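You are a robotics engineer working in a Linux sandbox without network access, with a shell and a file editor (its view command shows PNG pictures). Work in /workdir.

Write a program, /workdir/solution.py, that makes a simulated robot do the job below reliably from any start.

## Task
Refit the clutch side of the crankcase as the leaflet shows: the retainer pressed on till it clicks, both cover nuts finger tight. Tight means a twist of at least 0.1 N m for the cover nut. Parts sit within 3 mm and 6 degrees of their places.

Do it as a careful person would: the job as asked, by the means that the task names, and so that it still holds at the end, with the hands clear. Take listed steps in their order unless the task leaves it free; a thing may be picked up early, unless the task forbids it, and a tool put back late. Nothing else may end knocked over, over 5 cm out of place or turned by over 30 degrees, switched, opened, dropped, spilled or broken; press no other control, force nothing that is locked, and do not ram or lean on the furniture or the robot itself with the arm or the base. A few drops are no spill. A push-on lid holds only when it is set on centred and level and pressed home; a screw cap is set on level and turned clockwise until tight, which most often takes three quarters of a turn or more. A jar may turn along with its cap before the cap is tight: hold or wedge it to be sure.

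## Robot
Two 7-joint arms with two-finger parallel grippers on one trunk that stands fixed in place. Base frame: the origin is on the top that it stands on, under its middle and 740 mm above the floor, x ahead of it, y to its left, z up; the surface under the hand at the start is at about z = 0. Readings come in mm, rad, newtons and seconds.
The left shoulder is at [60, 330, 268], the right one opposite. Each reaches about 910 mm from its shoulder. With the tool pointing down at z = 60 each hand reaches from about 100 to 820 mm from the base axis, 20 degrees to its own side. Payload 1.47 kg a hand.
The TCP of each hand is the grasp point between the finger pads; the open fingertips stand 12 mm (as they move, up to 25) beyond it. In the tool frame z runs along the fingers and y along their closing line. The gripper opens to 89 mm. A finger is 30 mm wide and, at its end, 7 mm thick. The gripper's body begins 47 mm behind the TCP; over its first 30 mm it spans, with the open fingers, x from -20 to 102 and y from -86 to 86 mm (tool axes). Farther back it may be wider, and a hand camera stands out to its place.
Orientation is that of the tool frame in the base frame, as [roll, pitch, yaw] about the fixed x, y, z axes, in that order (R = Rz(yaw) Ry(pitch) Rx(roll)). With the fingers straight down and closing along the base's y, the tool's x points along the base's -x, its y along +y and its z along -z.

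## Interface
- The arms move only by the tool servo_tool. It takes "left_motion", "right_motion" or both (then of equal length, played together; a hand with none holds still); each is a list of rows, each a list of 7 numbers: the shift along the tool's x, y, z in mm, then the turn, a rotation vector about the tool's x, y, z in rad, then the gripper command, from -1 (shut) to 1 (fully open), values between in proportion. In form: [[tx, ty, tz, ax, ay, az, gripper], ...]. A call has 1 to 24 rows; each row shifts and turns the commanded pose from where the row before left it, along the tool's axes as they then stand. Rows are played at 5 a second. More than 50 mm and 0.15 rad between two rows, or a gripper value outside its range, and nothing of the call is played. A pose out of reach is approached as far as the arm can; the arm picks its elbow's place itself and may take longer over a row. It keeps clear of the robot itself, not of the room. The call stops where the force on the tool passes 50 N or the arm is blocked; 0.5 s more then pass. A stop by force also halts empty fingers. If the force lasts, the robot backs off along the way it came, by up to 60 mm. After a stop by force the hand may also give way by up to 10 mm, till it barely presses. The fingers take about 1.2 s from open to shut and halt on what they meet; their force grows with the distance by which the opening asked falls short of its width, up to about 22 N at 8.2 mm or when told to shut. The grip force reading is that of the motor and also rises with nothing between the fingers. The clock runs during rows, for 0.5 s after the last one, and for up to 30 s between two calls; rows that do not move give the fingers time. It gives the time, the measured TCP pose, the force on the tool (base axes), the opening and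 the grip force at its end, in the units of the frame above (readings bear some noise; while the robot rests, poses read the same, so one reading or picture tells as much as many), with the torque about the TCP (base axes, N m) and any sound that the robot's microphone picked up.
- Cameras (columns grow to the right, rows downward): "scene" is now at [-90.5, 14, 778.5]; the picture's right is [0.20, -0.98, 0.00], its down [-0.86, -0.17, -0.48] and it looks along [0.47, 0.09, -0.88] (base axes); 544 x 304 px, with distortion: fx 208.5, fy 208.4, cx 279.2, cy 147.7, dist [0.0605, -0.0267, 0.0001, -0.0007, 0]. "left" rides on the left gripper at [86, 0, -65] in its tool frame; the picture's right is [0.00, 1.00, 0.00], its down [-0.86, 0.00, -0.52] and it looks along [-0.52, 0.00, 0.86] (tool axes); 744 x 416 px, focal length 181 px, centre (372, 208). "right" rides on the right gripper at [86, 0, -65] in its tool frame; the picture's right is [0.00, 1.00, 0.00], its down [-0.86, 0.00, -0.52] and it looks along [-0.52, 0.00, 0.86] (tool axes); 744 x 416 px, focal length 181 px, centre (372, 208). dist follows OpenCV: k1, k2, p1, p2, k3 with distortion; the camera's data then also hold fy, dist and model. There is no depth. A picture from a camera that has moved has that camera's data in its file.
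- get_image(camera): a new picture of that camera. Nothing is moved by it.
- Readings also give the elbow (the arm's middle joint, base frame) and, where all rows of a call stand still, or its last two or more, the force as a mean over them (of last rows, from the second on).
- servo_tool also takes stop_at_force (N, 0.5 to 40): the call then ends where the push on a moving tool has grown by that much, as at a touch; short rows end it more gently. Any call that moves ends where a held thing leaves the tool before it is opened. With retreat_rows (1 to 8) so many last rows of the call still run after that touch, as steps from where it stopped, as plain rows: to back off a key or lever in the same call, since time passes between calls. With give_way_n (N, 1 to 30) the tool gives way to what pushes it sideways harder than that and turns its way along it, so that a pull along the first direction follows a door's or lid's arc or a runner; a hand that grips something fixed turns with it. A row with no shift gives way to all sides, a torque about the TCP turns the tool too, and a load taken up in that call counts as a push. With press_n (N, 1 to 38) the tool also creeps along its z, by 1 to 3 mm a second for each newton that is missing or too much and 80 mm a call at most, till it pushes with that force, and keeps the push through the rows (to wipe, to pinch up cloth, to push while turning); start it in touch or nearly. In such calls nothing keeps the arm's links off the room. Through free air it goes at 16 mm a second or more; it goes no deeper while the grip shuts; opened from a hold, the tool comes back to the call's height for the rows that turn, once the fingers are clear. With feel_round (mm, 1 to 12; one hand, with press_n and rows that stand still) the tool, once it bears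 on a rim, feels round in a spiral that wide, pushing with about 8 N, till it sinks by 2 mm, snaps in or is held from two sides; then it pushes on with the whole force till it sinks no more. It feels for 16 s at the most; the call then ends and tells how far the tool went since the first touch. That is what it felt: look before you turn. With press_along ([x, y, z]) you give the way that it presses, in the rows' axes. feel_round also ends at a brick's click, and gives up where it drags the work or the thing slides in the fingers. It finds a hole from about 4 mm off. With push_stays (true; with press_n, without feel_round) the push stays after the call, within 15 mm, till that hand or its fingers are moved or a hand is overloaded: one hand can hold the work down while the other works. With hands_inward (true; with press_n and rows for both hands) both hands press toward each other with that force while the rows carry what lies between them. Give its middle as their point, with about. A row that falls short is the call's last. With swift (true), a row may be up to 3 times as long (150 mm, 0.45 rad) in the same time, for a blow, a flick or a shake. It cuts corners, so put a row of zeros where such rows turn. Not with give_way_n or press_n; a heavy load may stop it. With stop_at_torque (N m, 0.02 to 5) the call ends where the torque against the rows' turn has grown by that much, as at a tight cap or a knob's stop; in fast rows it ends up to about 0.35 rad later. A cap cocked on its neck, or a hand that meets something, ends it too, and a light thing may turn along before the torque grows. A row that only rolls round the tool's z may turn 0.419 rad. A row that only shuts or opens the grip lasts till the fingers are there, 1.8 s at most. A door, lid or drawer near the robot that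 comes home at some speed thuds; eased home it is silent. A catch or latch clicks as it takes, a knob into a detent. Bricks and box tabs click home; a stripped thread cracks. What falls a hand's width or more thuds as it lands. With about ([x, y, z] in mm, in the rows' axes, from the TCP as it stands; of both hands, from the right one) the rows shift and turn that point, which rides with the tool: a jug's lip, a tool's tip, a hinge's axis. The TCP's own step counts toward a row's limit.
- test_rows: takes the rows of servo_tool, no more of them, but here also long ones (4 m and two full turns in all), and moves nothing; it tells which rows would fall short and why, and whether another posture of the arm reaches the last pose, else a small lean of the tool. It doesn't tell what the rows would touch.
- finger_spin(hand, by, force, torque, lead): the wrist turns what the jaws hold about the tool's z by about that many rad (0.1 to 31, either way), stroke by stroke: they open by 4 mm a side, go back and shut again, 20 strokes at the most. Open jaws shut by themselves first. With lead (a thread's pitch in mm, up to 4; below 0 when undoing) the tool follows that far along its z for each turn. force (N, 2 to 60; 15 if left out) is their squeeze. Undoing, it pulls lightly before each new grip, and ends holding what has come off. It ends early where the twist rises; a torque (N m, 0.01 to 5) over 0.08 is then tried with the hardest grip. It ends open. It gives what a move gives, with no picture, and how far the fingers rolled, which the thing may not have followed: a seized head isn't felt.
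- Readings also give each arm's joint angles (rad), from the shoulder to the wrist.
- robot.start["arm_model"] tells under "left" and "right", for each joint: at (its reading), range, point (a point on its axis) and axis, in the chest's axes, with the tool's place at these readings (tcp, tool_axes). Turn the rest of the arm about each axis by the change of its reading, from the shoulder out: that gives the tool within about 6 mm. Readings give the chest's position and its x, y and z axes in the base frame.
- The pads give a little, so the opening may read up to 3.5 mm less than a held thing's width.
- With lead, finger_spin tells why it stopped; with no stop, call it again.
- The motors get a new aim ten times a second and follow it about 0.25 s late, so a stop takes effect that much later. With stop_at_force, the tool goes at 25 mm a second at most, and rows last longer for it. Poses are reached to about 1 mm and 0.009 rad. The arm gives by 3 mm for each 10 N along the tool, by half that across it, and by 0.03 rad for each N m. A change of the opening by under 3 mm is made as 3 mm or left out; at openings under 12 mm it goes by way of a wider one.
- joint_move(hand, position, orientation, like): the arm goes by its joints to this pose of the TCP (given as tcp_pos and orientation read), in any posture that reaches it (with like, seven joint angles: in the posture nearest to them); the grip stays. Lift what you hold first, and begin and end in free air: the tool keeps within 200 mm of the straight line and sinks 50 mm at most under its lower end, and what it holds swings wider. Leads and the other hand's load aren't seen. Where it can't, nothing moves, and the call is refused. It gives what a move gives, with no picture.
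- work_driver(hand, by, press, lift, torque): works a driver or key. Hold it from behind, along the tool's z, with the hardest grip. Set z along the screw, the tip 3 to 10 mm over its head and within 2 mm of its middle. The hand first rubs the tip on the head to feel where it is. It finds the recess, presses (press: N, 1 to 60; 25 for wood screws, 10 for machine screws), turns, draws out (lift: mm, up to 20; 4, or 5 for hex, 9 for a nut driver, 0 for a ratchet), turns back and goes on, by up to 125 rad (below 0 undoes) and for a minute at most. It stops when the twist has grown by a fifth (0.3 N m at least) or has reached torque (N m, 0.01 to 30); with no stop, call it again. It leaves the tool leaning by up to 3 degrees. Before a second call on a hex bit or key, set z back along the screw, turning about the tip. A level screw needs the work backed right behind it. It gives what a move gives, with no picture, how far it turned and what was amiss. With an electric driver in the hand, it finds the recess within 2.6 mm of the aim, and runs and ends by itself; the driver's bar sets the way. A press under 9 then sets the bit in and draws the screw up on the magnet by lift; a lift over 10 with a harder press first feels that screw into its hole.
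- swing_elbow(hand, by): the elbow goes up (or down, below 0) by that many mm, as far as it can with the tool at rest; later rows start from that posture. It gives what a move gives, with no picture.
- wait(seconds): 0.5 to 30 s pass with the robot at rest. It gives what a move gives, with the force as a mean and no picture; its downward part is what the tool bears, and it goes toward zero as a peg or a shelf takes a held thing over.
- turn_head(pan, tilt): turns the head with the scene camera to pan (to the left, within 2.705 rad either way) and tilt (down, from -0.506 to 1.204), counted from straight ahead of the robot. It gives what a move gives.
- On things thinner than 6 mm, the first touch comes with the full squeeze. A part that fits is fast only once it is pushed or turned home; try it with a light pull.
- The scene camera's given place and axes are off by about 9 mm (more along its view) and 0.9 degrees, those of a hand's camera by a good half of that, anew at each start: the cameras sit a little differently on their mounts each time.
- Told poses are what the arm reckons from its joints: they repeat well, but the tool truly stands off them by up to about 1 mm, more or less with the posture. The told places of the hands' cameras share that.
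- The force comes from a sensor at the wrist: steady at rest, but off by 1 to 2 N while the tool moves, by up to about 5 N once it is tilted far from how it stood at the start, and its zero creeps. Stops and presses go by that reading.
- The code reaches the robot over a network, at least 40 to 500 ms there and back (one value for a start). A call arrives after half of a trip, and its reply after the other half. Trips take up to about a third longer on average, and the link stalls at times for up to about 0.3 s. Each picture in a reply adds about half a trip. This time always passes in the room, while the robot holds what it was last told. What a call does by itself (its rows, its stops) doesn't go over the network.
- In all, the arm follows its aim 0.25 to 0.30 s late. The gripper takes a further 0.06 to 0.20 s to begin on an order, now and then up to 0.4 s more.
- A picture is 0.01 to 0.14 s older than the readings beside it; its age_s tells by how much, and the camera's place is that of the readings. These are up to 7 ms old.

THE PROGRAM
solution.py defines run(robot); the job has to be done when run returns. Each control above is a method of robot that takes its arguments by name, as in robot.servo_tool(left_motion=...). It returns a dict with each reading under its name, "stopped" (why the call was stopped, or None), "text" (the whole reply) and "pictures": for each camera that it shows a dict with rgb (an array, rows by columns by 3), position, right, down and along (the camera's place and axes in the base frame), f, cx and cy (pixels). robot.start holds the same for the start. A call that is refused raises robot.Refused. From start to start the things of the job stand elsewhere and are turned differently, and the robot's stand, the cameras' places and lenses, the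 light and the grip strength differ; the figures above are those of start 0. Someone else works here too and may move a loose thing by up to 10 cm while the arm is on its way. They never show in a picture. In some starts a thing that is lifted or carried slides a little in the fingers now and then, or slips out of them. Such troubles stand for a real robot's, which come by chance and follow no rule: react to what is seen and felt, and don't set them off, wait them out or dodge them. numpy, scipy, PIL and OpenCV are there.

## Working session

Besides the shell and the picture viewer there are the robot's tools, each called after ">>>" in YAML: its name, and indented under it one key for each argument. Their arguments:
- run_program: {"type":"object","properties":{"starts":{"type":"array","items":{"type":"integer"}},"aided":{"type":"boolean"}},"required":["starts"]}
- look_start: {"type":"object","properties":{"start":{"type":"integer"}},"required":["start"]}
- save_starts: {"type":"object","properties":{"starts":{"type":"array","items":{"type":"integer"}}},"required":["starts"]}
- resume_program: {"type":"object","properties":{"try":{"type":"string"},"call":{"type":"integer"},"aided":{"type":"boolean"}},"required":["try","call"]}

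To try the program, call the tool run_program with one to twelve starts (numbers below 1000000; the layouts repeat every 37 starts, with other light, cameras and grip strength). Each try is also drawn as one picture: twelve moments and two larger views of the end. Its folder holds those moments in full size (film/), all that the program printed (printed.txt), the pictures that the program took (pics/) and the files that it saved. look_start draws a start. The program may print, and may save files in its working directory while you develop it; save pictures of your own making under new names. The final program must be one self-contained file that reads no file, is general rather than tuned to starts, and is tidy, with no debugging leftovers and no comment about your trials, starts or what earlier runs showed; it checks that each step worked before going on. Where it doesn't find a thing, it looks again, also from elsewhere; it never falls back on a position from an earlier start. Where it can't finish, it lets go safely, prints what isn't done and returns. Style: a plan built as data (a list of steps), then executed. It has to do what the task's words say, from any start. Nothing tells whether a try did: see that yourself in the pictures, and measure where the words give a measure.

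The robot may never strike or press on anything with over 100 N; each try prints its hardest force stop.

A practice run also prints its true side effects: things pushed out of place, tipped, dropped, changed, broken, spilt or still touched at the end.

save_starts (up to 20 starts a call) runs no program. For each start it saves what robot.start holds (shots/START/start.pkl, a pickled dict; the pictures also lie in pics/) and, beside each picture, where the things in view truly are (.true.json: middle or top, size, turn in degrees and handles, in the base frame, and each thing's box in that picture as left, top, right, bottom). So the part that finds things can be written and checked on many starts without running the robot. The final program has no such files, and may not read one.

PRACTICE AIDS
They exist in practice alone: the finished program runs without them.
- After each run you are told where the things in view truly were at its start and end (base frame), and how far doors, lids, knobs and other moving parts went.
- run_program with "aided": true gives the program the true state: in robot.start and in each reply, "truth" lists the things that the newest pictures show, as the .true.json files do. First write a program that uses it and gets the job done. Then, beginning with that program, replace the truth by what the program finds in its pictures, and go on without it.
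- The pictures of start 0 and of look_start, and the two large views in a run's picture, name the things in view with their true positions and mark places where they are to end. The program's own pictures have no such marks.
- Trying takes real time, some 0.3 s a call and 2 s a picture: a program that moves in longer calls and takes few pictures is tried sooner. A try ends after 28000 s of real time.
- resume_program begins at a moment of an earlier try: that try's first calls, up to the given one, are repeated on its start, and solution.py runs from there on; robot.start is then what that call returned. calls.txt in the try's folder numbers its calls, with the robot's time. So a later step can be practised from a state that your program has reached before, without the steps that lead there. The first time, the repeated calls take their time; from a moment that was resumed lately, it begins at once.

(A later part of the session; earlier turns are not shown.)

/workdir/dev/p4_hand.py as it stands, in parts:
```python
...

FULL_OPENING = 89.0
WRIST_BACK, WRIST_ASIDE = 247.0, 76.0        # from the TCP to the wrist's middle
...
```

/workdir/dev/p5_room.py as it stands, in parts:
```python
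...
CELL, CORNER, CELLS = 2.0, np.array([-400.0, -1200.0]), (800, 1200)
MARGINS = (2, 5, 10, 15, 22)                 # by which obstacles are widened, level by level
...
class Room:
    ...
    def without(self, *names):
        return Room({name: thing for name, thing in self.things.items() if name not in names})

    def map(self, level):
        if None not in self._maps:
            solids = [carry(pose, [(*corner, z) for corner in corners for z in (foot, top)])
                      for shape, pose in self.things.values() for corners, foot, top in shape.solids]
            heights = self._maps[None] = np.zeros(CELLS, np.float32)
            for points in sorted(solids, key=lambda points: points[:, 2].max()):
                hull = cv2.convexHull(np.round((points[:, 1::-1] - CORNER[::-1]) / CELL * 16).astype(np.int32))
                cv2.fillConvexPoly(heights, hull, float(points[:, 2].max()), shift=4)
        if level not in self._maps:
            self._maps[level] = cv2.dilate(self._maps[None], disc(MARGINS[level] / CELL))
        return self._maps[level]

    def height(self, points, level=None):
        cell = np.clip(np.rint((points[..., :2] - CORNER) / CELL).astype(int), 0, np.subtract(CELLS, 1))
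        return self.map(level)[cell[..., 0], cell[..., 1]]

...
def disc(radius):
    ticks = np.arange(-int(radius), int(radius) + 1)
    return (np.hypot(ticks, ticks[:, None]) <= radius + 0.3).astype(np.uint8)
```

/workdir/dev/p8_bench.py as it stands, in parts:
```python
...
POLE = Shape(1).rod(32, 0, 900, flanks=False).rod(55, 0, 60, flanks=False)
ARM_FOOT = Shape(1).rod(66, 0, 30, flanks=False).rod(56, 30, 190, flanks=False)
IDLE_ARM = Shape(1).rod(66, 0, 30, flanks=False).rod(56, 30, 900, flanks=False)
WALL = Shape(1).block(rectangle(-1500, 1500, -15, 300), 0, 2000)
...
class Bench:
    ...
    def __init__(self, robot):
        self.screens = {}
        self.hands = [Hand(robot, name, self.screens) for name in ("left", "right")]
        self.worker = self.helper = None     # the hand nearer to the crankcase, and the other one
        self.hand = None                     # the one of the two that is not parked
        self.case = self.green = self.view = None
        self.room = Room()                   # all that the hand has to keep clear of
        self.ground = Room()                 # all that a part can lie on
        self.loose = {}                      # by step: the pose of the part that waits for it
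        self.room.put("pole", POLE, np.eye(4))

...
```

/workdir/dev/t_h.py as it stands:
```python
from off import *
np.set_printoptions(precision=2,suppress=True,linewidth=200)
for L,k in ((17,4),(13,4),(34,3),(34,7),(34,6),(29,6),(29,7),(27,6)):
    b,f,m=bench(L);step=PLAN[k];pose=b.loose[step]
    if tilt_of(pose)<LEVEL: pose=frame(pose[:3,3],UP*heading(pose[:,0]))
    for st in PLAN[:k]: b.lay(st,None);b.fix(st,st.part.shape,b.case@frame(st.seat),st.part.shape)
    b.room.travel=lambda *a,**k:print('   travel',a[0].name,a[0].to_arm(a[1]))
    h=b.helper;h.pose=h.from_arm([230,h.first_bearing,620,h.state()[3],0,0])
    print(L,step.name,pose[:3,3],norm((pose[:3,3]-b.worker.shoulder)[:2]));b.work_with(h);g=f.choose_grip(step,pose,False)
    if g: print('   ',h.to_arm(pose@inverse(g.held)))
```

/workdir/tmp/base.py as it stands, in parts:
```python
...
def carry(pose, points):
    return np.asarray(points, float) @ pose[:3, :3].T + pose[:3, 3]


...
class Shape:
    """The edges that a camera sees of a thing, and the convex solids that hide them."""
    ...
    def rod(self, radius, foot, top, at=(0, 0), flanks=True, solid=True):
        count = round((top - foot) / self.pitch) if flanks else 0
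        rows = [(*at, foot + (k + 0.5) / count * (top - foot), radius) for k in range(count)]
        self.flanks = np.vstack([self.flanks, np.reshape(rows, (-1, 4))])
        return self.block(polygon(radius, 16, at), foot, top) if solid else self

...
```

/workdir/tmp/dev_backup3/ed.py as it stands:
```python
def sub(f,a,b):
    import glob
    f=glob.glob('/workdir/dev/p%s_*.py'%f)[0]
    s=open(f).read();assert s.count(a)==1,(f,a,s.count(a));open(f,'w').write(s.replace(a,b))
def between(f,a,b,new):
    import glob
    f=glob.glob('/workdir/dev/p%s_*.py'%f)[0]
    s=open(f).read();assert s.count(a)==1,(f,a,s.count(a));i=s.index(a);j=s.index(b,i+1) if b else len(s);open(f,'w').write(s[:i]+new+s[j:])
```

```bash
cd /workdir; ls; ls runs 2>/dev/null | tail; cat dev/vw.py dev/sm.sh dev/probe.py dev/build.py
```

```text
dev
pics
runs
shots
solution.py
start0
tmp
026_start57
027_start100
027_start108
027_start39
027_start41
027_start43
027_start46
027_start54
027_start94
028_start54
"""vw.py run tag-substring first count [point in base coords] : crops of logged pictures"""
import sys,glob
from data import *
def shots(run):
    L=readlog(glob.glob('/workdir/runs/%s*'%run)[0]);out=[]
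    for l in L:
        h=H();h.eye=l['eye'];h.grey=l.get('grey',np.zeros(3));x=mkshot(h,l['told'],l['rgb'],l['opening']);x.tag=l['tag'];x.time=l['time'];x.held=l.get('held');x.opening=l['opening'];out.append(x)
    return out
if __name__=='__main__':
    S=[x for x in shots(sys.argv[1]) if float(sys.argv[2])<=x.time<=float(sys.argv[3])];ims=[]
    c=eval(sys.argv[4]) if len(sys.argv)>4 else None;mm=float(sys.argv[5]) if len(sys.argv)>5 else 60
    for x in S:
        if c is not None and (carry(inverse(x.camera),c)[2]<20 or norm(x.camera[:3,3]-c)>(float(sys.argv[6]) if len(sys.argv)>6 else 260)): continue
        im=crop(x,np.array(c,float),mm,360) if c is not None else cv2.resize(x.rgb.astype(np.uint8),(558,312))
        cv2.putText(im,'%.0f'%x.time,(3,15),0,.5,(255,0,0),1);ims.append(im)
    mont(ims[:12],4 if c is not None else 3,'tmp/a.png')
#!/bin/bash
# short summary of a batch: sm.sh 020
cd /workdir/runs; for d in $1_*; do s=${d#*start}; echo "== $d L$((s%37)) $(grep END $d/debug.txt) :: $(grep '^!!' $d/debug.txt | cut -c4-110 | tr '\n' '|')"; done
"""probe.py file: solution.py = p1..p5 + the file's run()"""
import sys,subprocess
subprocess.run(['python','build.py','/workdir/tmp/base.py'],cwd='/workdir/dev')
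open('/workdir/solution.py','w').write(open('/workdir/tmp/base.py').read()+'\n'+open(sys.argv[1]).read())
"""python build.py [final] [drop=name,name]: concatenates the parts into ../solution.py"""
import sys,re,glob
final='final' in sys.argv
files=sorted(glob.glob('/workdir/dev/p[0-9]*_*.py'),key=lambda f:int(re.search(r'/p(\d+)_',f).group(1)))
parts=[]
for f in files:
    s=open(f).read()
    if '#---\n' in s: s=s.split('#---\n',1)[1]
    parts.append(s.strip('\n')+'\n')
s='\n\n'.join(parts)
if final:
    s=''.join(l for l in s.splitlines(True) if '#dbg' not in l)
    assert 'log(' not in re.sub(r'np\.log\(','',s)
else:
    s+='''

import pickle
np.set_printoptions(precision=2,suppress=True,linewidth=200)
cv2.setNumThreads(1)
TAG=['']
def log(*a):
    if a[0]=='STEP': TAG[0]=a[1]
    print(*a,file=_dbg,flush=True)
_dbg=open('debug.txt','w');_print=print
def print(*a,**k):
    _print(*a,**k)
    if 'file' not in k: _print('!!',*a,file=_dbg,flush=True)
_f=open('log.stream','wb');_look=Hand.look
def _logged(h):
    s=_look(h)
    pickle.dump(dict(tag=TAG[0],hand=h.name,told=s.told,rgb=s.rgb.astype(np.uint8),eye=h.eye.copy(),opening=h.opening,time=h.reply['time'],held=h.load and h.load.held,grey=h.grey),_f);_f.flush()
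    return s
Hand.look=_logged
'''
    for a in sys.argv:
        if a.startswith('drop='):
            s+='''
# practice only: lets a part go on its way to the seat, once, to exercise the recovery
DROP=%r;_rng=np.random.default_rng();_done=set();_line_up=Fitter.line_up
def _dropping(f,step):
    if step in _done or not any(d in step.part.name for d in DROP): return _line_up(f,step)
    _done.add(step);hand=f.hand;travel=f.room.travel
    def cut(hand,end,opening=None,rest=1):
        route=f.room.route(hand,end);n=len(route)
        k=int(_rng.integers(max(n-6,1),n+1) if _rng.random()<0.5 else _rng.integers(1,n+1))
        rows=hand.rows(route[:k]+route[k-1:k]*2)
        for r in rows[-4:]: r[6]=min(2*(hand.opening+9)/89-1,1)
        for i in range(0,len(rows),24): hand.note(hand.robot.servo_tool(**{hand.name+'_motion':rows[i:i+24]}))
        log('  DROP',k,n,f.bench.say(hand.pose@hand.load.held),round(hand.reply['time']))
        load,hand.load=hand.load,None;hand.rise(25);hand.set_opening(0);hand.load=load
        raise Mishap('TEST DROP')
    f.room.travel=cut
    try: return _line_up(f,step)
    finally: f.room.travel=travel
Fitter.line_up=_dropping
'''%(a[5:].split(','),)
out=[a for a in sys.argv[1:] if a.endswith('.py')]
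open(out[0] if out else '/workdir/solution.py','w').write(s)
compile(s,'solution.py','exec');print(len(s.splitlines()),'lines')
```

>>> look_start:
  start: 34

```text
time: 0.0
left_tcp_pos: [353.7, 472.7, 372.6]
left_orientation: [3.142, 0.002, -3.141]
left_wrist_force: [0.0, 0.0, 0.0]
left_torque: [0.0, 0.0, 0.0]
left_gripper_width: 88.8
left_finger_force: 0.0
left_joint angles: [-0.723, -0.511, 0.194, 2.093, 0.094, 1.55, 2.587]
left_elbow: [-7.1, 257.0, 548.9]
right_tcp_pos: [462.9, 7.1, 371.8]
right_orientation: [-3.141, 0.0, -3.141]
right_wrist_force: [0.0, 0.0, 0.0]
right_torque: [0.0, 0.0, 0.0]
right_gripper_width: 88.8
right_finger_force: 0.1
right_joint angles: [0.564, 0.187, 0.155, 1.401, -0.028, 1.557, -2.424]
right_elbow: [145.0, -266.8, 545.9]
chest position: [-0.1, 0.1, 268.1]
chest axes: [[1.0, 0.0, 0.0], [0.0, 1.0, 0.0], [0.0, 0.0, 1.0]]
head pan, tilt: [0.347, 1.098]
pictures: runs/030_start34/pics/000_scene.png, runs/030_start34/pics/000_right.png, runs/030_start34/pics/000_left.png
```

View /workdir/runs/030_start34/pics/000_scene.png

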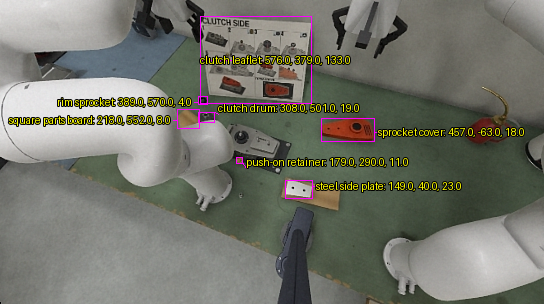

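```bash
cd /workdir; ls runs/027_start108 runs/028_start54 runs/029* | head -40; grep -v test_rows runs/027_start108/debug.txt | cut -c1-170 | sed -n 1,75p; grep test_rows runs/027_start108/debug.txt | cut -c1-260 | tail -8
```

```text
runs/027_start108:
calls.txt
debug.txt
film
film.png
log.stream
pics
printed.txt
solution.py

runs/028_start54:
calls.txt
debug.txt
film
film.png
log.stream
printed.txt
solution.py
  raise elbow [-0.15 -1.1   0.67  2.9   0.61  1.29  1.51] 800.3919122230512
  raised [ 0.51 -0.9   0.03  2.94  0.03  1.1   2.03] 739.2805674894735
  raise elbow [ 0.83 -1.3  -0.43  3.03 -0.42  1.41  0.4 ] 732.7827882231646
  raised [ 0.52 -1.23 -0.14  3.05 -0.13  1.32  0.12] 787.547252872928
  raise elbow [ 0.92 -1.11 -0.67  2.9  -0.61  1.29 -1.51] 687.9831811345817
  raised [ 0.5  -0.93 -0.28  2.93 -0.25  1.13 -1.84] 738.4467481733775
cal [np.float64(0.645378789694076), np.float64(0.6904479577025792), np.float64(0.6653466858063127)]
  raise elbow [-0.94 -1.39 -0.18  2.95 -0.18  1.58  0.24] 737.8688393782708
  raised [-0.94 -1.39 -0.18  2.95 -0.18  1.58  0.24] 737.8688393782708
  raise elbow [ 0.13 -1.28  0.2   2.92  0.19  1.49 -0.23] 831.0903584857115
  raised [ 0.23 -1.26  0.13  2.92  0.12  1.47 -0.15] 824.0072710535551
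  raise elbow [ 0.84 -1.01  0.38  2.81  0.33  1.32 -0.33] 729.6231482763494
  raised [ 1.1  -0.95  0.17  2.82  0.14  1.26 -0.14] 669.6489010980044
seen cover on the studs [401.4 217.4   0.7] tilt 0.8 yaw -158.7
seen side plate on the studs [ 263.7 -104.3   21.4] tilt 3.1 yaw 7.5
seen clutch drum on the bearing [-197.1   52.7    6.5] tilt 11.6 yaw 133.4
seen rim sprocket on the splines [-265.5  136.1    0.6] tilt 0.4 yaw 102.5
seen retainer pressed on [ 15.5 -72.5   5.9] tilt 22.8 yaw 95.7
seen needle bearing on the shaft [-115.6    5.9    0.6] tilt 0.0 yaw 93.5
seen first cover nut tight [  80. -195.   12.] tilt 60.5 yaw 159.1
seen second cover nut tight [-14.4 247.    4.5] tilt 0.0 yaw 122.2
STEP needle bearing on the shaft 70
  inspect needle bearing 0.59 0.59 [-116.1    7.     1.6] tilt 0.0 yaw 79.1
  inspect needle bearing 0.55 0.46 [-116.1    6.7    0.7] tilt 0.0 yaw 80.9
  grip cost 2.78 lean 0.00 tool [-116.1    6.7   27.1] tilt 180.0 yaw 170.9 held [ 0.    0.   26.39] open 29.3 later 0.7
  again [-0.41  0.81  0.  ] 0.52
  shut 14.8 [-0.02  0.05  0.26] [ 0.1 -0.3  0. ]
  again [ 0.22 -1.03  0.  ] 0.4
  held [-0.92  0.05 26.55]
  hover slid [0.08 0.06 0.  ] [0. 0. 0.] 0.63 case [-0.07 -0.14  0.  ] 0.68 open 14.8
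  lowered [ 0.5  0.7 67.4] tilt 0.1 yaw 0.0 True
  check [ 0.5 -0.2 66.3] tilt 0.0 yaw -0.0 0.28 proud -1.1 13.0
STEP clutch drum on the bearing 157
  inspect clutch drum 0.52 0.56 [-195.7   51.3    5.4] tilt 13.9 yaw 137.7
  inspect clutch drum 0.53 0.5 [-196.3   52.4    6.4] tilt 13.4 yaw 132.5
  grip cost 9.01 lean -0.00 tool [-195.3   57.6   28.8] tilt 166.6 yaw 78.7 held [ 0.    0.   23.02] open 74.0 later inf
  again [0.16 0.24 0.49] 0.53
  shut 59.8 [ 0.57 -0.29  0.32] [0.5 0.  0.1]
  again [0.26 0.1  0.51] 0.56
  held [-0.26  0.04 23.01]
  set down [ 23.8 161.    0.4] tilt 0.3 yaw 113.4 stopped in row 13 (left hand): the force on the tool changed by as much as was asked; the commanded pose now lies on the
  inspect clutch drum 0.67 0.67 [ 24.1 161.6   0.8] tilt 0.0 yaw 111.6
  inspect clutch drum 0.55 0.29 [ 24.1 161.6   0.6] tilt 0.0 yaw 111.7
  grip cost 1.82 lean -0.00 tool [ 24.1 161.6  22.6] tilt 180.0 yaw 51.7 held [ 0.    0.   22.02] open 74.0 later 1.2
  again [-0.09 -0.11  0.  ] 0.56
  shut 60.1 [ 0.38 -0.09 -0.08] [ 0.3 -0.3  0.2]
  again [ 0.26 -0.11  0.  ] 0.58
  held [ 0.14  0.13 22.04]
  hover slid [ 0.03 -0.14  0.  ] [0.   0.   0.03] 0.33 case [-0.09 -0.09  0.  ] 0.64 open 60.1
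  lowered [ 0.7 -0.  55.6] tilt 0.2 yaw 179.9 False
  check [ 1.  -0.5 55. ] tilt 0.0 yaw 1.2 0.55 proud -0.6 32.4
STEP rim sprocket on the splines 252
  inspect rim sprocket 0.55 0.55 [-264.5  136.2   -0.9] tilt 0.0 yaw 100.3
  inspect rim sprocket 0.65 0.66 [-264.7  136.5   -0.3] tilt 0.0 yaw 100.8
  grip cost 1.63 lean 0.00 tool [-264.7  136.5   25.8] tilt 180.0 yaw 130.8 held [ 0.    0.   26.12] open 49.5 later 0.7
  again [-0.17 -0.42  0.  ] 0.63
  shut 36.0 [ 0.24  0.58 -0.18] [ 0.5 -0.2  0.1]
  again [0.28 0.06 0.  ] 0.46
  held [-0.02  0.12 26.04]
  hover slid [-0.01 -0.06  0.  ] [ 0.   -0.   -0.08] 0.58 case [-0.16 -0.13  0.  ] 0.67 open 36.0
  lowered [ 0.1 -0.2 79.9] tilt 0.3 yaw 61.0 True
  press 8 {'feel_round': 3} [ 0.8 -0.8 67.7] tilt 0.7 yaw 61.1 stopped in row 4 (left hand): it sank and bears again, or is held from two sides; the commanded pose is now
  lowered [ 0.8 -0.8 67.7] tilt 0.7 yaw 61.1 True
  check [ 0.6 -0.5 69. ] tilt 0.0 yaw 2.3 0.63 proud -0.8 28.8
STEP retainer pressed on 309
  raise elbow [ 0.81 -0.65  0.82  3.02  0.12  1.11  2.4 ] 697.2298403980249
  raised [ 1.22 -0.51  0.3   3.01 -0.21  1.12  2.66] 615.3514994457263
  inspect retainer 0.6 0.64 [ 16.6 -71.9   6.2] tilt 25.7 yaw 96.7
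  raise elbow [ 1.62 -1.03 -0.66  3.04 -0.68  1.4  -0.15] 522.9390750853422
  raised [ 1.26 -0.89 -0.25  3.07 -0.39  1.23 -0.42] 614.5874965208272
  inspect retainer 0.54 0.46 [ 15.8 -71.3   8.9] tilt 34.1 yaw 87.8
  grip cost 12.49 lean 1.05 tool [  89.7 -101.2   31.1] tilt 154.0 yaw -89.0 held [-9.86 -0.   22.04] open 39.0 later inf
  grip cost 14.63 lean 1.05 tool [ 57.4 -92.3  33.3] tilt 154.0 yaw -89.0 held [-14.86  -0.    22.04] open 39.0 later inf
  grip cost 15.21 lean 1.15 tool [  51.8 -102.8   34.5] tilt 143.6 yaw -95.6 held [-15.22   0.    23.28] open 39.0 later inf
  grip cost 16.83 lean 0.75 tool [ 96.  -80.6  38.3] tilt 171.2 yaw -89.0 held [-13.82   0.    29.5 ] open 30.0 later inf
  test_rows [120.31  -0.94  30.48  -2.15  -0.26  -0.39] [ 1.31 -0.9  -0.31  3.07 -0.43  1.25 -0.39] left hand would fall short: row 11, 12, 13, 14, 15, 16, 17, 18, 19, 20, 21, 22, 23 (row 11: the arm would meet the robot's body; short by 10.0 mm and 0.14 rad; 
  test_rows [121.67  -0.99  33.32  -2.28  -0.43  -0.27] [ 1.31 -0.9  -0.31  3.07 -0.43  1.25 -0.39] left hand would fall short: row 20, 21 (row 20: the arm would meet the robot's body; short by 23.0 mm and 0.0 rad; no clear posture reaches the last pose from h
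  test_rows [113.54  -0.97  33.54  -1.95  -0.09  -0.64] [ 1.31 -0.9  -0.31  3.07 -0.43  1.25 -0.39] left hand would fall short: row 8, 9, 10, 11, 12, 13, 14, 15, 16, 17, 18, 19, 20, 21, 22, 23 (row 8: the arm would meet the robot's body; short by 7.0 mm and 0.
  test_rows [118.49  -0.96  32.31  -2.12  -0.4   -0.65] [ 1.31 -0.9  -0.31  3.07 -0.43  1.25 -0.39] left hand would fall short: row 18, 19, 20, 21, 22, 23 (row 18: the arm would meet the robot's body; short by 28.0 mm and 0.087 rad; no clear posture reaches th
  test_rows [122.28  -0.99  36.72  -2.27  -0.52  -0.38] [ 1.31 -0.9  -0.31  3.07 -0.43  1.25 -0.39] left hand would fall short: row 21, 22 (row 21: the arm would meet the robot's body; short by 16.0 mm and 0.0 rad; no clear posture reaches the last pose from h
  test_rows [123.14  -0.91  32.1   -2.18  -0.36  -0.51] [ 1.31 -0.9  -0.31  3.07 -0.43  1.25 -0.39] left hand would fall short: row 21, 22, 23 (row 21: the arm would meet the robot's body; short by 4.0 mm and 0.0 rad; no clear posture reaches the last pose fro
  test_rows [120.12  -1.01  35.82  -2.28  -0.33  -0.16] [ 1.31 -0.9  -0.31  3.07 -0.43  1.25 -0.39] left hand would fall short: row 20, 21 (row 20: the arm would meet the robot's body; short by 23.0 mm and 0.0 rad; no clear posture reaches the last pose from h
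  test_rows [113.9   -0.95  36.72  -1.97  -0.1   -0.64] [ 1.31 -0.9  -0.31  3.07 -0.43  1.25 -0.39] left hand would fall short: row 8, 9, 10, 11, 12, 13, 14, 15, 16, 17, 18, 19, 20, 21, 22, 23 (row 8: the arm would meet the robot's body; short by 6.0 mm and 0.ls: cannot access 'runs/029*': No such file or directory
```

```bash
cd /workdir/dev; export OMP_NUM_THREADS=1; cp -r /workdir/dev /workdir/tmp/dev_backup4; cat ed.py; python - <<'EOF'
from ed import *
between(5,'    def map(self, level):','    def height(self','''    def map(self, level):
        """Heights, widened by the level's margin. The arms get none: the robot keeps clear of itself."""
        if None not in self._maps:
            solids = [carry(pose, [(*corner, z) for corner in corners for z in (foot, top)])
                      for shape, pose in self.things.values() for corners, foot, top in shape.solids]
            heights = self._maps[None] = np.zeros(CELLS, np.float32)
            for points in sorted(solids, key=lambda points: points[:, 2].max()):
                hull = cv2.convexHull(np.round((points[:, 1::-1] - CORNER[::-1]) / CELL * 16).astype(np.int32))
                cv2.fillConvexPoly(heights, hull, float(points[:, 2].max()), shift=4)
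        if level not in self._maps:
            widened = cv2.dilate(self.without(*SIDES).map(None), disc(MARGINS[level] / CELL))
            self._maps[level] = np.maximum(widened, self._maps[None])
        return self._maps[level]

''')
sub(4,'FULL_OPENING = 89.0','SIDES = ("left", "right")\nFULL_OPENING = 89.0')
sub(8,'for name in ("left", "right")]','for name in SIDES]')
sub(8,'ARM_FOOT = Shape(1).rod(66, 0, 30, flanks=False).rod(56, 30, 190, flanks=False)','ARM_FOOT = Shape(1).rod(68, 0, 30, flanks=False).rod(60, 30, 190, flanks=False)')
sub(8,'IDLE_ARM = Shape(1).rod(66, 0, 30, flanks=False).rod(56, 30, 900, flanks=False)','IDLE_ARM = Shape(1).rod(68, 0, 30, flanks=False).rod(60, 30, 900, flanks=False)')
EOF
sed -n 38,62p p5_room.py; python t_h.py 2>&1 | cut -c1-200 | uniq -c
```

```text
def sub(f,a,b):
    import glob
    f=glob.glob('/workdir/dev/p%s_*.py'%f)[0]
    s=open(f).read();assert s.count(a)==1,(f,a,s.count(a));open(f,'w').write(s.replace(a,b))
def between(f,a,b,new):
    import glob
    f=glob.glob('/workdir/dev/p%s_*.py'%f)[0]
    s=open(f).read();assert s.count(a)==1,(f,a,s.count(a));i=s.index(a);j=s.index(b,i+1) if b else len(s);open(f,'w').write(s[:i]+new+s[j:])
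    def put(self, name, shape, pose):
        self.things[name], self._maps = (shape, pose), {}

    def remove(self, name):
        if self.things.pop(name, None):
            self._maps = {}

    def without(self, *names):
        return Room({name: thing for name, thing in self.things.items() if name not in names})

    def map(self, level):
        """Heights, widened by the level's margin. The arms get none: the robot keeps clear of itself."""
        if None not in self._maps:
            solids = [carry(pose, [(*corner, z) for corner in corners for z in (foot, top)])
                      for shape, pose in self.things.values() for corners, foot, top in shape.solids]
            heights = self._maps[None] = np.zeros(CELLS, np.float32)
            for points in sorted(solids, key=lambda points: points[:, 2].max()):
                hull = cv2.convexHull(np.round((points[:, 1::-1] - CORNER[::-1]) / CELL * 16).astype(np.int32))
                cv2.fillConvexPoly(heights, hull, float(points[:, 2].max()), shift=4)
        if level not in self._maps:
            widened = cv2.dilate(self.without(*SIDES).map(None), disc(MARGINS[level] / CELL))
            self._maps[level] = np.maximum(widened, self._maps[None])
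        return self._maps[level]

    def height(self, points, level=None):
      1 17 side plate on the studs [171.36 270.93  21.96] 126.05996398714578
      1    travel left [230.   1. 620.   0.   0.  -0.]
      1   grip cost 10.06 lean -0.45 tool [ 284.6 -123.4   38.1] tilt 154.2 yaw 178.3 held [ 0.43  0.   17.69] open 64.5 later inf
      1     [616.84   1.38  38.07  -0.63  -0.36   0.26]
      1 13 side plate on the studs [178.33 265.29  22.02] 135.02509065530197
      1    travel left [230.   1. 620.   0.   0.  -0.]
      1   grip cost 8.66 lean -0.30 tool [ 285.7 -114.1   40. ] tilt 162.8 yaw 177.8 held [ 0.3   0.   18.74] open 64.5 later inf
      1     [611.19   1.37  40.02  -0.62  -0.24   0.17]
      1 34 retainer pressed on [182.59 289.59   6.85] 129.20063644681673
      1    travel left [230.   1. 620.   0.   0.  -0.]
      1 34 second cover nut tight [208.58 156.61   8.  ] 228.48684060079552
      1    travel left [230.   1. 620.   0.   0.  -0.]
      1 34 first cover nut tight [ 62.85 225.52  -0.06] 104.62207468480518
      1    travel left [230.   1. 620.   0.   0.  -0.]
      1   grip cost 11.12 lean -0.30 tool [  80.6 -189.9   30.3] tilt 162.8 yaw 41.3 held [ 6.95 -0.   29.67] open 27.0 later inf
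      1     [553.84   1.56  30.34  -2.41   0.22   0.2 ]
      1 29 first cover nut tight [ 40.16 153.62  -0.61] 177.60032070886083
      1    travel left [230.   1. 620.   0.   0.  -0.]
      1   grip cost 10.82 lean -0.30 tool [ 460.7 -130.7   30.2] tilt 162.8 yaw 156.1 held [ 1.95  0.   31.67] open 27.0 later inf
      1     [486.37   1.6   30.22  -1.23  -0.1    0.28]
      1 29 second cover nut tight [ 63.31 228.73  -0.21] 101.43594618782684
      1    travel left [230.   1. 620.   0.   0.  -0.]
      1   grip cost 11.26 lean -0.30 tool [ 397.2 -163.    30.6] tilt 162.8 yaw 96.8 held [ 1.95 -0.   31.67] open 27.0 later inf
      1     [554.06   1.55  30.63  -2.22   0.18   0.24]
      1 27 first cover nut tight [339.65 351.04   7.94] 280.60315003842527
      1    travel left [230.   1. 620.   0.   0.  -0.]
```

```bash
cd /workdir/dev; python build.py
```

```text
2025 lines
```

>>> run_program:
  starts: [91,145,50,66,248,45,48,72]

```text
start 91: the program ran to its end; ended at 928 s after 341 calls; force stops 0; side effects: none; picture: runs/031_start91/film.png
truly, at the start (base frame, mm): needle bearing middle [670.0, 319.0, 7.0], turned -171.0 degrees; clutch drum middle [554.0, 451.0, 22.0], turned -17.0 degrees; rim sprocket middle [739.0, 509.0, 11.0], turned -42.0 degrees; steel side plate middle [170.0, 272.0, 23.0], turned -137.0 degrees; sprocket cover middle [228.0, 45.0, 18.0], turned 6.0 degrees; push-on retainer middle [670.0, 419.0, 5.0], turned -145.0 degrees; cover nut middle [335.0, 409.0, 6.0], turned 91.0 degrees; cover nut middle [532.0, 251.0, 6.0], turned 69.0 degrees; square parts board middle [624.0, 528.0, 8.0], turned -135.0 degrees; narrow parts board middle [138.0, 241.0, 11.0], turned -137.0 degrees
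truly, at the end (base frame, mm): steel side plate middle [401.0, 326.0, 71.0], turned -135.0 degrees; sprocket cover middle [441.0, 364.0, 89.0], turned -135.0 degrees; cover nut middle [416.0, 341.0, 101.0], turned -46.0 degrees; cover nut middle [387.0, 313.0, 101.0], turned 72.0 degrees; narrow parts board middle [139.0, 242.0, 11.0], turned -136.0 degrees; square parts board middle [624.0, 528.0, 8.0], turned -135.0 degrees; clutch leaflet middle [742.0, 174.0, 133.0], turned -128.0 degrees
All is fitted and checked.

start 145: the program ran to its end; ended at 764 s after 703 calls; force stops 0; side effects: none; picture: runs/031_start145/film.png
truly, at the start (base frame, mm): needle bearing middle [259.0, 421.0, 7.0], turned 144.0 degrees; clutch drum middle [308.0, 501.0, 19.0], turned 44.0 degrees; rim sprocket middle [389.0, 570.0, 4.0], turned -109.0 degrees; steel side plate middle [149.0, 40.0, 23.0], turned -82.0 degrees; sprocket cover middle [457.0, -63.0, 18.0], turned 111.0 degrees; push-on retainer middle [179.0, 290.0, 11.0], turned 106.0 degrees; cover nut middle [208.0, 157.0, 14.0], turned 23.0 degrees; cover nut middle [62.0, 226.0, 6.0], turned 160.0 degrees; square parts board middle [218.0, 552.0, 8.0], turned -107.0 degrees
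truly, at the end (base frame, mm): clutch drum middle [253.0, 306.0, 68.0], turned 30.0 degrees; rim sprocket middle [254.0, 306.0, 73.0], turned -150.0 degrees; steel side plate middle [149.0, 40.0, 23.0], turned -82.0 degrees; sprocket cover middle [457.0, -63.0, 18.0], turned 111.0 degrees; push-on retainer middle [179.0, 290.0, 11.0], turned 106.0 degrees; cover nut middle [208.0, 157.0, 14.0], turned 23.0 degrees; cover nut middle [62.0, 226.0, 6.0], turned 160.0 degrees
retainer pressed on: no grip on it is in reach
retainer pressed on: no grip on it is in reach
retainer pressed on: no grip on it is in reach
retainer pressed on: no grip on it is in reach
retainer pressed on: no grip on it is in reach
retainer pressed on: no grip on it is in reach
retainer pressed on: no grip on it is in reach
retainer pressed on: no grip on it is in reach
Not done: retainer pressed on; side plate on the studs; cover on the studs; first cover nut tight; second cover nut tight

start 50: the program ran to its end; ended at 902 s after 313 calls; force stops 0; side effects: none; picture: runs/031_start50/film.png
truly, at the start (base frame, mm): needle bearing middle [632.0, 716.0, 7.0], turned 133.0 degrees; clutch drum middle [610.0, 319.0, 13.0], turned -23.0 degrees; rim sprocket middle [422.0, 564.0, 4.0], turned 75.0 degrees; steel side plate middle [178.0, 265.0, 23.0], turned -137.0 degrees; sprocket cover middle [230.0, 115.0, 18.0], turned -144.0 degrees; push-on retainer middle [410.0, 255.0, 13.0], turned -140.0 degrees; cover nut middle [494.0, 186.0, 6.0], turned 66.0 degrees; cover nut middle [337.0, 436.0, 6.0], turned 163.0 degrees; clutch leaflet middle [739.0, 191.0, 133.0], turned -128.0 degrees
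truly, at the end (base frame, mm): sprocket cover middle [440.0, 365.0, 89.0], turned -134.0 degrees; cover nut middle [387.0, 313.0, 101.0], turned 72.0 degrees; cover nut middle [416.0, 341.0, 101.0], turned 46.0 degrees; narrow parts board middle [146.0, 235.0, 11.0], turned -137.0 degrees; clutch leaflet middle [739.0, 191.0, 133.0], turned -128.0 degrees; square parts board middle [624.0, 528.0, 8.0], turned -135.0 degrees
cover on the studs: it slipped out of the fingers
All is fitted and checked.

start 66: the program ran to its end; ended at 1072 s after 351 calls; force stops 0; side effects: none; picture: runs/031_start66/film.png
truly, at the start (base frame, mm): needle bearing middle [316.0, 483.0, 7.0], turned 112.0 degrees; clutch drum middle [354.0, 576.0, 13.0], turned 78.0 degrees; rim sprocket middle [412.0, 653.0, 4.0], turned 106.0 degrees; steel side plate middle [237.0, 194.0, 23.0], turned -139.0 degrees; sprocket cover middle [305.0, 1.0, 18.0], turned -62.0 degrees; push-on retainer middle [611.0, 530.0, 15.0], turned 46.0 degrees; clutch leaflet middle [651.0, 145.0, 133.0], turned -119.0 degrees; narrow parts board middle [204.0, 165.0, 11.0], turned -139.0 degrees
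truly, at the end (base frame, mm): steel side plate middle [400.0, 326.0, 71.0], turned -135.0 degrees; sprocket cover middle [441.0, 365.0, 89.0], turned -135.0 degrees; cover nut middle [387.0, 313.0, 101.0], turned -171.0 degrees; cover nut middle [416.0, 341.0, 101.0], turned -59.0 degrees; narrow parts board middle [204.0, 165.0, 11.0], turned -139.0 degrees; clutch leaflet middle [651.0, 145.0, 133.0], turned -119.0 degrees; square parts board middle [650.0, 541.0, 8.0], turned -137.0 degrees
first cover nut tight: stopped in row 23 (left hand): the arm was blocked (arm near the robot's body); the commanded pose is now the measured one
All is fitted and checked.

start 248: the program ran to its end; ended at 1241 s after 525 calls; force stops 0; side effects: none; picture: runs/031_start248/film.png
truly, at the start (base frame, mm): needle bearing middle [438.0, -555.0, 7.0], turned -43.0 degrees; clutch drum middle [795.0, -756.0, 13.0], turned 66.0 degrees; rim sprocket middle [567.0, -707.0, 4.0], turned -41.0 degrees; steel side plate middle [473.0, -146.0, 23.0], turned 168.0 degrees; sprocket cover middle [239.0, -256.0, 18.0], turned 134.0 degrees; push-on retainer middle [754.0, -614.0, 15.0], turned -121.0 degrees; cover nut middle [385.0, -449.0, 6.0], turned -124.0 degrees; cover nut middle [209.0, -346.0, 6.0], turned -91.0 degrees; clutch leaflet middle [279.0, -649.0, 133.0], turned 131.0 degrees; narrow parts board middle [430.0, -137.0, 11.0], turned 168.0 degrees
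truly, at the end (base frame, mm): needle bearing middle [532.0, -466.0, 74.0], turned -31.0 degrees; clutch drum middle [533.0, -465.0, 68.0], turned -165.0 degrees; rim sprocket middle [533.0, -465.0, 73.0], turned -45.0 degrees; steel side plate middle [467.0, -401.0, 71.0], turned 135.0 degrees; sprocket cover middle [505.0, -441.0, 89.0], turned 135.0 degrees; push-on retainer middle [532.0, -465.0, 86.0], turned -151.0 degrees; cover nut middle [482.0, -416.0, 101.0], turned -3.0 degrees; cover nut middle [454.0, -387.0, 101.0], turned -125.0 degrees; narrow parts board middle [430.0, -137.0, 11.0], turned 168.0 degrees; clutch leaflet middle [279.0, -649.0, 133.0], turned 131.0 degrees; square parts board middle [670.0, -623.0, 8.0], turned 136.0 degrees
cover on the studs: the arm could not get there
All is fitted and checked.

start 45: the program ran to its end; ended at 824 s after 297 calls; force stops 0; side effects: none; picture: runs/031_start45/film.png
truly, at the start (base frame, mm): needle bearing middle [302.0, 466.0, 7.0], turned -66.0 degrees; clutch drum middle [677.0, 437.0, 23.0], turned 69.0 degrees; rim sprocket middle [590.0, 390.0, 14.0], turned -171.0 degrees; steel side plate middle [165.0, 171.0, 23.0], turned -158.0 degrees; sprocket cover middle [212.0, 12.0, 18.0], turned -134.0 degrees; push-on retainer middle [523.0, 180.0, 5.0], turned -175.0 degrees; cover nut middle [277.0, -59.0, 6.0], turned -111.0 degrees; clutch leaflet middle [649.0, 71.0, 133.0], turned -133.0 degrees; square parts board middle [607.0, 461.0, 8.0], turned -124.0 degrees; narrow parts board middle [124.0, 155.0, 11.0], turned -158.0 degrees
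truly, at the end (base frame, mm): sprocket cover middle [371.0, 293.0, 89.0], turned -135.0 degrees; cover nut middle [317.0, 242.0, 101.0], turned -62.0 degrees; cover nut middle [345.0, 270.0, 101.0], turned -120.0 degrees; narrow parts board middle [124.0, 155.0, 11.0], turned -158.0 degrees; clutch leaflet middle [649.0, 71.0, 133.0], turned -133.0 degrees; square parts board middle [607.0, 461.0, 8.0], turned -124.0 degrees
All is fitted and checked.

start 48: the program ran to its end; ended at 820 s after 288 calls; force stops 0; side effects: none; picture: runs/031_start48/film.png
truly, at the start (base frame, mm): needle bearing middle [437.0, 540.0, 7.0], turned 163.0 degrees; clutch drum middle [644.0, 327.0, 13.0], turned 7.0 degrees; rim sprocket middle [713.0, 486.0, 14.0], turned 145.0 degrees; steel side plate middle [301.0, 452.0, 23.0], turned -100.0 degrees; sprocket cover middle [320.0, 33.0, 18.0], turned -134.0 degrees; push-on retainer middle [532.0, 723.0, 5.0], turned -70.0 degrees; cover nut middle [163.0, 243.0, 6.0], turned 8.0 degrees; cover nut middle [309.0, 187.0, 6.0], turned -133.0 degrees; narrow parts board middle [294.0, 409.0, 11.0], turned -100.0 degrees; clutch leaflet middle [674.0, 118.0, 133.0], turned -138.0 degrees
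truly, at the end (base frame, mm): sprocket cover middle [511.0, 436.0, 89.0], turned -135.0 degrees; cover nut middle [458.0, 383.0, 101.0], turned 28.0 degrees; cover nut middle [486.0, 412.0, 101.0], turned -92.0 degrees; narrow parts board middle [294.0, 409.0, 11.0], turned -100.0 degrees; clutch leaflet middle [674.0, 118.0, 133.0], turned -138.0 degrees; square parts board middle [733.0, 531.0, 8.0], turned -144.0 degrees
All is fitted and checked.

start 72: the program ran to its end; ended at 937 s after 332 calls; force stops 0; side effects: none; picture: runs/031_start72/film.png
truly, at the start (base frame, mm): needle bearing middle [845.0, 407.0, 7.0], turned -9.0 degrees; clutch drum middle [592.0, 279.0, 13.0], turned -142.0 degrees; rim sprocket middle [609.0, 375.0, 4.0], turned 92.0 degrees; steel side plate middle [230.0, 206.0, 23.0], turned -132.0 degrees; sprocket cover middle [290.0, 86.0, 18.0], turned -126.0 degrees; push-on retainer middle [731.0, 386.0, 5.0], turned 114.0 degrees; cover nut middle [412.0, 62.0, 6.0], turned -15.0 degrees; cover nut middle [192.0, 330.0, 6.0], turned 89.0 degrees; square parts board middle [624.0, 528.0, 8.0], turned -135.0 degrees; narrow parts board middle [201.0, 174.0, 11.0], turned -132.0 degrees; clutch leaflet middle [648.0, 95.0, 133.0], turned -135.0 degrees
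truly, at the end (base frame, mm): steel side plate middle [401.0, 326.0, 71.0], turned -135.0 degrees; sprocket cover middle [441.0, 365.0, 89.0], turned -135.0 degrees; cover nut middle [387.0, 313.0, 101.0], turned 71.0 degrees; cover nut middle [416.0, 341.0, 101.0], turned 73.0 degrees; narrow parts board middle [201.0, 174.0, 11.0], turned -132.0 degrees; clutch leaflet middle [648.0, 95.0, 133.0], turned -135.0 degrees; square parts board middle [624.0, 528.0, 8.0], turned -135.0 degrees
cover on the studs: it is no longer where it was
All is fitted and checked.
```

```bash
cd /workdir; bash dev/sm.sh 031 | cut -c1-300; grep -n -A14 "STEP retainer" runs/031_start145/debug.txt | cut -c1-300 | head -30; grep -c test_rows runs/031_start145/debug.txt;  grep test_rows runs/031_start145/debug.txt | head -12| cut -c1-330
```

```text
== 031_start145 L34 END 764 mem 306 cpu 202 :: retainer pressed on: no grip on it is in reach|retainer pressed on: no grip on it is in reach|retainer pressed on: no grip on it is in reach|retainer pressed on: no grip on it is in reach|retainer pressed on: no grip on it is in reach|retainer pressed o
== 031_start248 L26 END 1240 mem 308 cpu 91 :: cover on the studs: the arm could not get there|All is fitted and checked.|
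== 031_start45 L8 END 824 mem 300 cpu 79 :: All is fitted and checked.|
== 031_start48 L11 END 820 mem 295 cpu 82 :: All is fitted and checked.|
== 031_start50 L13 END 902 mem 314 cpu 99 :: cover on the studs: it slipped out of the fingers|All is fitted and checked.|
== 031_start66 L29 END 1072 mem 322 cpu 86 :: first cover nut tight: stopped in row 23 (left hand): the arm was blocked (arm near the robot's body); the |All is fitted and checked.|
== 031_start72 L35 END 937 mem 327 cpu 94 :: cover on the studs: it is no longer where it was|All is fitted and checked.|
== 031_start91 L17 END 928 mem 318 cpu 90 :: All is fitted and checked.|
69:STEP retainer pressed on 280
70-  raise elbow [ 0.75 -0.65  0.82  3.    0.11  1.12  2.37] 691.7576113836122
71-  raised [ 1.17 -0.5   0.3   3.   -0.22  1.13  2.64] 607.8557732138273
72-  inspect retainer 0.57 0.61 [ 14.6 -71.2   4.5] tilt 22.6 yaw 89.8
73-  test_rows [128.21  -0.16 167.86   1.6    0.01  -0.3 ] [ 1.17 -0.5   0.3   3.   -0.22  1.13  2.64] left hand would fall short: row 8, 9, 10, 11, 12, 13, 14 (row 8: the arm would meet the robot's body; short by 9.0 mm and 0.07 rad; no clear posture reaches the last pose from here; it does with th
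74-  test_rows [137.2   -0.49 164.94   1.94   0.11  -0.28] [ 1.17 -0.5   0.3   3.   -0.22  1.13  2.64] left hand would fall short: row 11, 12, 13 (row 11: the arm would meet the robot's body; short by 5.0 mm and 0.087 rad; no clear posture reaches the last pose from here; it does with the tool turne
75-  test_rows [121.89  -0.17 185.58   1.96   0.11  -0.28] [ 1.17 -0.5   0.3   3.   -0.22  1.13  2.64] left hand would fall short: row 11, 12, 13, 14, 15, 16, 17 (row 11: the arm would meet the robot's body; short by 10.0 mm and 0.07 rad; no clear posture reaches the last pose from here)
76-  test_rows [128.64  -0.04 165.98   1.48   0.     0.  ] [ 1.17 -0.5   0.3   3.   -0.22  1.13  2.64] left hand would fall short: row 8, 9, 10, 11, 12 (row 8: the arm would meet the robot's body; short by 11.0 mm and 0.07 rad; no clear posture reaches the last pose from here; it does with the tool 
77-  raise elbow [ 0.29 -1.71 -1.25  2.98 -0.97  1.75 -1.5 ] 821.8458994245569
78-  raised [ 0.05 -1.26 -1.02  3.04 -0.7   1.37 -1.81] 822.6609748927888
79-  inspect retainer 0.59 0.61 [ 15.4 -72.2   6.2] tilt 18.3 yaw 88.5
80-  test_rows [629.65   1.4   36.77  -1.61   0.08  -0.01] [ 0.67 -0.27  0.08  1.02  0.03  2.38 -2.37] right hand would fall short: row 17, 18, 19, 20, 21, 22, 23 (row 17: the arm would meet the other arm; short by 18.0 mm and 0.087 rad; no clear posture reaches the last pose from here; it does with
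81-  test_rows [629.56   1.4   37.76  -1.61   0.08  -0.01] [ 0.67 -0.27  0.08  1.02  0.03  2.38 -2.37] right hand would fall short: row 17, 18, 19, 20, 21, 22, 23 (row 17: the arm would meet the other arm; short by 18.0 mm and 0.087 rad; no clear posture reaches the last pose from here; it does with
82-  grip cost 11.33 lean -0.45 tool [  90.5 -104.5   31. ] tilt 154.2 yaw -1.5 held [12.44  0.   28.44] open 30.0 later inf
83-  test_rows [119.37  -0.4   39.98  -2.39  -0.27   0.29] [-0.49 -0.28 -0.29  1.02 -0.11  2.39  0.14] left hand would fall short: row 23 (row 23: the arm would meet the robot's body; short by 46.0 mm and 0.0 rad; no clear posture reaches the last pose from here)
--
162:STEP retainer pressed on 344
163-  raise elbow [ 0.84 -0.62  0.78  3.02  0.09  1.1   2.42] 677.8563780485459
164-  raised [ 1.08 -0.53  0.48  3.02 -0.12  1.1   2.59] 627.5559400562664
165-  inspect retainer 0.59 0.63 [ 15.  -71.2   6.5] tilt 28.4 yaw 91.6
166-  test_rows [123.76  -0.17 183.36   1.6    0.01  -0.3 ] [ 1.08 -0.53  0.48  3.02 -0.12  1.1   2.59] left hand would fall short: row 7, 8, 9, 10, 11, 12, 13, 14 (row 7: the arm would meet the robot's body; short by 5.0 mm and 0.052 rad; no clear posture reaches the last pose from here; it does wi
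167-  inspect retainer 0.52 0.5 [ 14.9 -72.2   8.8] tilt 30.6 yaw 84.2
168-  raise elbow [ 0.55 -0.47 -0.63  0.97 -0.46  2.51  0.59] 620.757403844302
169-  raised [-0.38 -0.28 -0.35  1.01 -0.14  2.4   0.18] 594.6724799005569
170-  grip cost 11.40 lean -0.45 tool [  91.2 -105.    31. ] tilt 154.2 yaw -5.8 held [12.44  0.   28.44] open 30.0 later inf
171-  test_rows [122.16  -0.39  44.82   1.52  -0.12   0.81] [-0.38 -0.28 -0.35  1.01 -0.14  2.4   0.18] left hand would fall short: row 18, 19, 20, 21, 22, 23 (row 18: the arm would meet the robot's body; short by 48.0 mm and 0.0 rad; no clear posture reaches the last pose from here)
172-  test_rows [119.19  -0.41  41.71  -2.38  -0.27   0.29] [-0.38 -0.28 -0.35  1.01 -0.14  2.4   0.18] left hand would fall short: row 23 (row 23: the arm would meet the robot's body; short by 44.0 mm and 0.0 rad; no clear posture reaches the last pose from here)
173-  test_rows [129.52  -0.72  31.38   1.41   0.1    0.59] [-0.38 -0.28 -0.35  1.01 -0.14  2.4   0.18] left hand would fall short: row 18, 19, 20, 21, 22, 23 (row 18: the arm would meet the robot's body; short by 36.0 mm and 0.0 rad; no clear posture reaches the last pose from here)
174-  test_rows [129.52  -0.72  31.38  -1.73   0.1    0.59] [-0.38 -0.28 -0.35  1.01 -0.14  2.4   0.18] left hand would fall short: row 19, 20, 21, 22, 23 (row 19: the arm would meet the robot's body; short by 22.0 mm and 0.175 rad; no clear posture reaches the last pose from here)
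175-  test_rows [128.87  -0.76  31.     1.44   0.1    0.74] [-0.38 -0.28 -0.35  1.01 -0.14  2.4   0.18] left hand would fall short: row 18, 19, 20, 21, 22, 23 (row 18: the arm would meet the robot's body; short by 46.0 mm and 0.0 rad; no clear posture reaches the last pose from here)
372
  test_rows [128.21  -0.16 167.86   1.6    0.01  -0.3 ] [ 1.17 -0.5   0.3   3.   -0.22  1.13  2.64] left hand would fall short: row 8, 9, 10, 11, 12, 13, 14 (row 8: the arm would meet the robot's body; short by 9.0 mm and 0.07 rad; no clear posture reaches the last pose from here; it does with the t
  test_rows [137.2   -0.49 164.94   1.94   0.11  -0.28] [ 1.17 -0.5   0.3   3.   -0.22  1.13  2.64] left hand would fall short: row 11, 12, 13 (row 11: the arm would meet the robot's body; short by 5.0 mm and 0.087 rad; no clear posture reaches the last pose from here; it does with the tool turned b
  test_rows [121.89  -0.17 185.58   1.96   0.11  -0.28] [ 1.17 -0.5   0.3   3.   -0.22  1.13  2.64] left hand would fall short: row 11, 12, 13, 14, 15, 16, 17 (row 11: the arm would meet the robot's body; short by 10.0 mm and 0.07 rad; no clear posture reaches the last pose from here)
  test_rows [128.64  -0.04 165.98   1.48   0.     0.  ] [ 1.17 -0.5   0.3   3.   -0.22  1.13  2.64] left hand would fall short: row 8, 9, 10, 11, 12 (row 8: the arm would meet the robot's body; short by 11.0 mm and 0.07 rad; no clear posture reaches the last pose from here; it does with the tool tur
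  test_rows [629.65   1.4   36.77  -1.61   0.08  -0.01] [ 0.67 -0.27  0.08  1.02  0.03  2.38 -2.37] right hand would fall short: row 17, 18, 19, 20, 21, 22, 23 (row 17: the arm would meet the other arm; short by 18.0 mm and 0.087 rad; no clear posture reaches the last pose from here; it does with th
  test_rows [629.56   1.4   37.76  -1.61   0.08  -0.01] [ 0.67 -0.27  0.08  1.02  0.03  2.38 -2.37] right hand would fall short: row 17, 18, 19, 20, 21, 22, 23 (row 17: the arm would meet the other arm; short by 18.0 mm and 0.087 rad; no clear posture reaches the last pose from here; it does with th
  test_rows [119.37  -0.4   39.98  -2.39  -0.27   0.29] [-0.49 -0.28 -0.29  1.02 -0.11  2.39  0.14] left hand would fall short: row 23 (row 23: the arm would meet the robot's body; short by 46.0 mm and 0.0 rad; no clear posture reaches the last pose from here)
  test_rows [131.19  -0.67  31.02  -2.24  -0.28  -0.35] [-0.49 -0.28 -0.29  1.02 -0.11  2.39  0.14] left hand would fall short: row 22, 23 (row 22: the arm would meet the robot's body; short by 3.0 mm and 0.0 rad; no clear posture reaches the last pose from here; it does with the tool turned by [0.2
  test_rows [129.83  -0.72  31.38   1.48   0.06   0.6 ] [-0.49 -0.28 -0.29  1.02 -0.11  2.39  0.14] left hand would fall short: row 18, 19, 20, 21, 22, 23 (row 18: the arm would meet the robot's body; short by 38.0 mm and 0.0 rad; no clear posture reaches the last pose from here)
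  test_rows [129.83  -0.72  31.38  -1.66   0.06   0.6 ] [-0.49 -0.28 -0.29  1.02 -0.11  2.39  0.14] left hand would fall short: row 19, 20, 21, 22, 23 (row 19: the arm would meet the robot's body; short by 21.0 mm and 0.157 rad; no clear posture reaches the last pose from here)
  test_rows [128.43  -0.71  31.38   1.21   0.21   0.56] [-0.49 -0.28 -0.29  1.02 -0.11  2.39  0.14] left hand would fall short: row 18, 19, 20, 21, 22, 23 (row 18: the arm would meet the robot's body; short by 44.0 mm and 0.0 rad; no clear posture reaches the last pose from here)
  test_rows [129.49  -0.75  31.     1.51   0.04   0.75] [-0.49 -0.28 -0.29  1.02 -0.11  2.39  0.14] left hand would fall short: row 18, 19, 20, 21, 22, 23 (row 18: the arm would meet the robot's body; short by 45.0 mm and 0.0 rad; no clear posture reaches the last pose from here)
```

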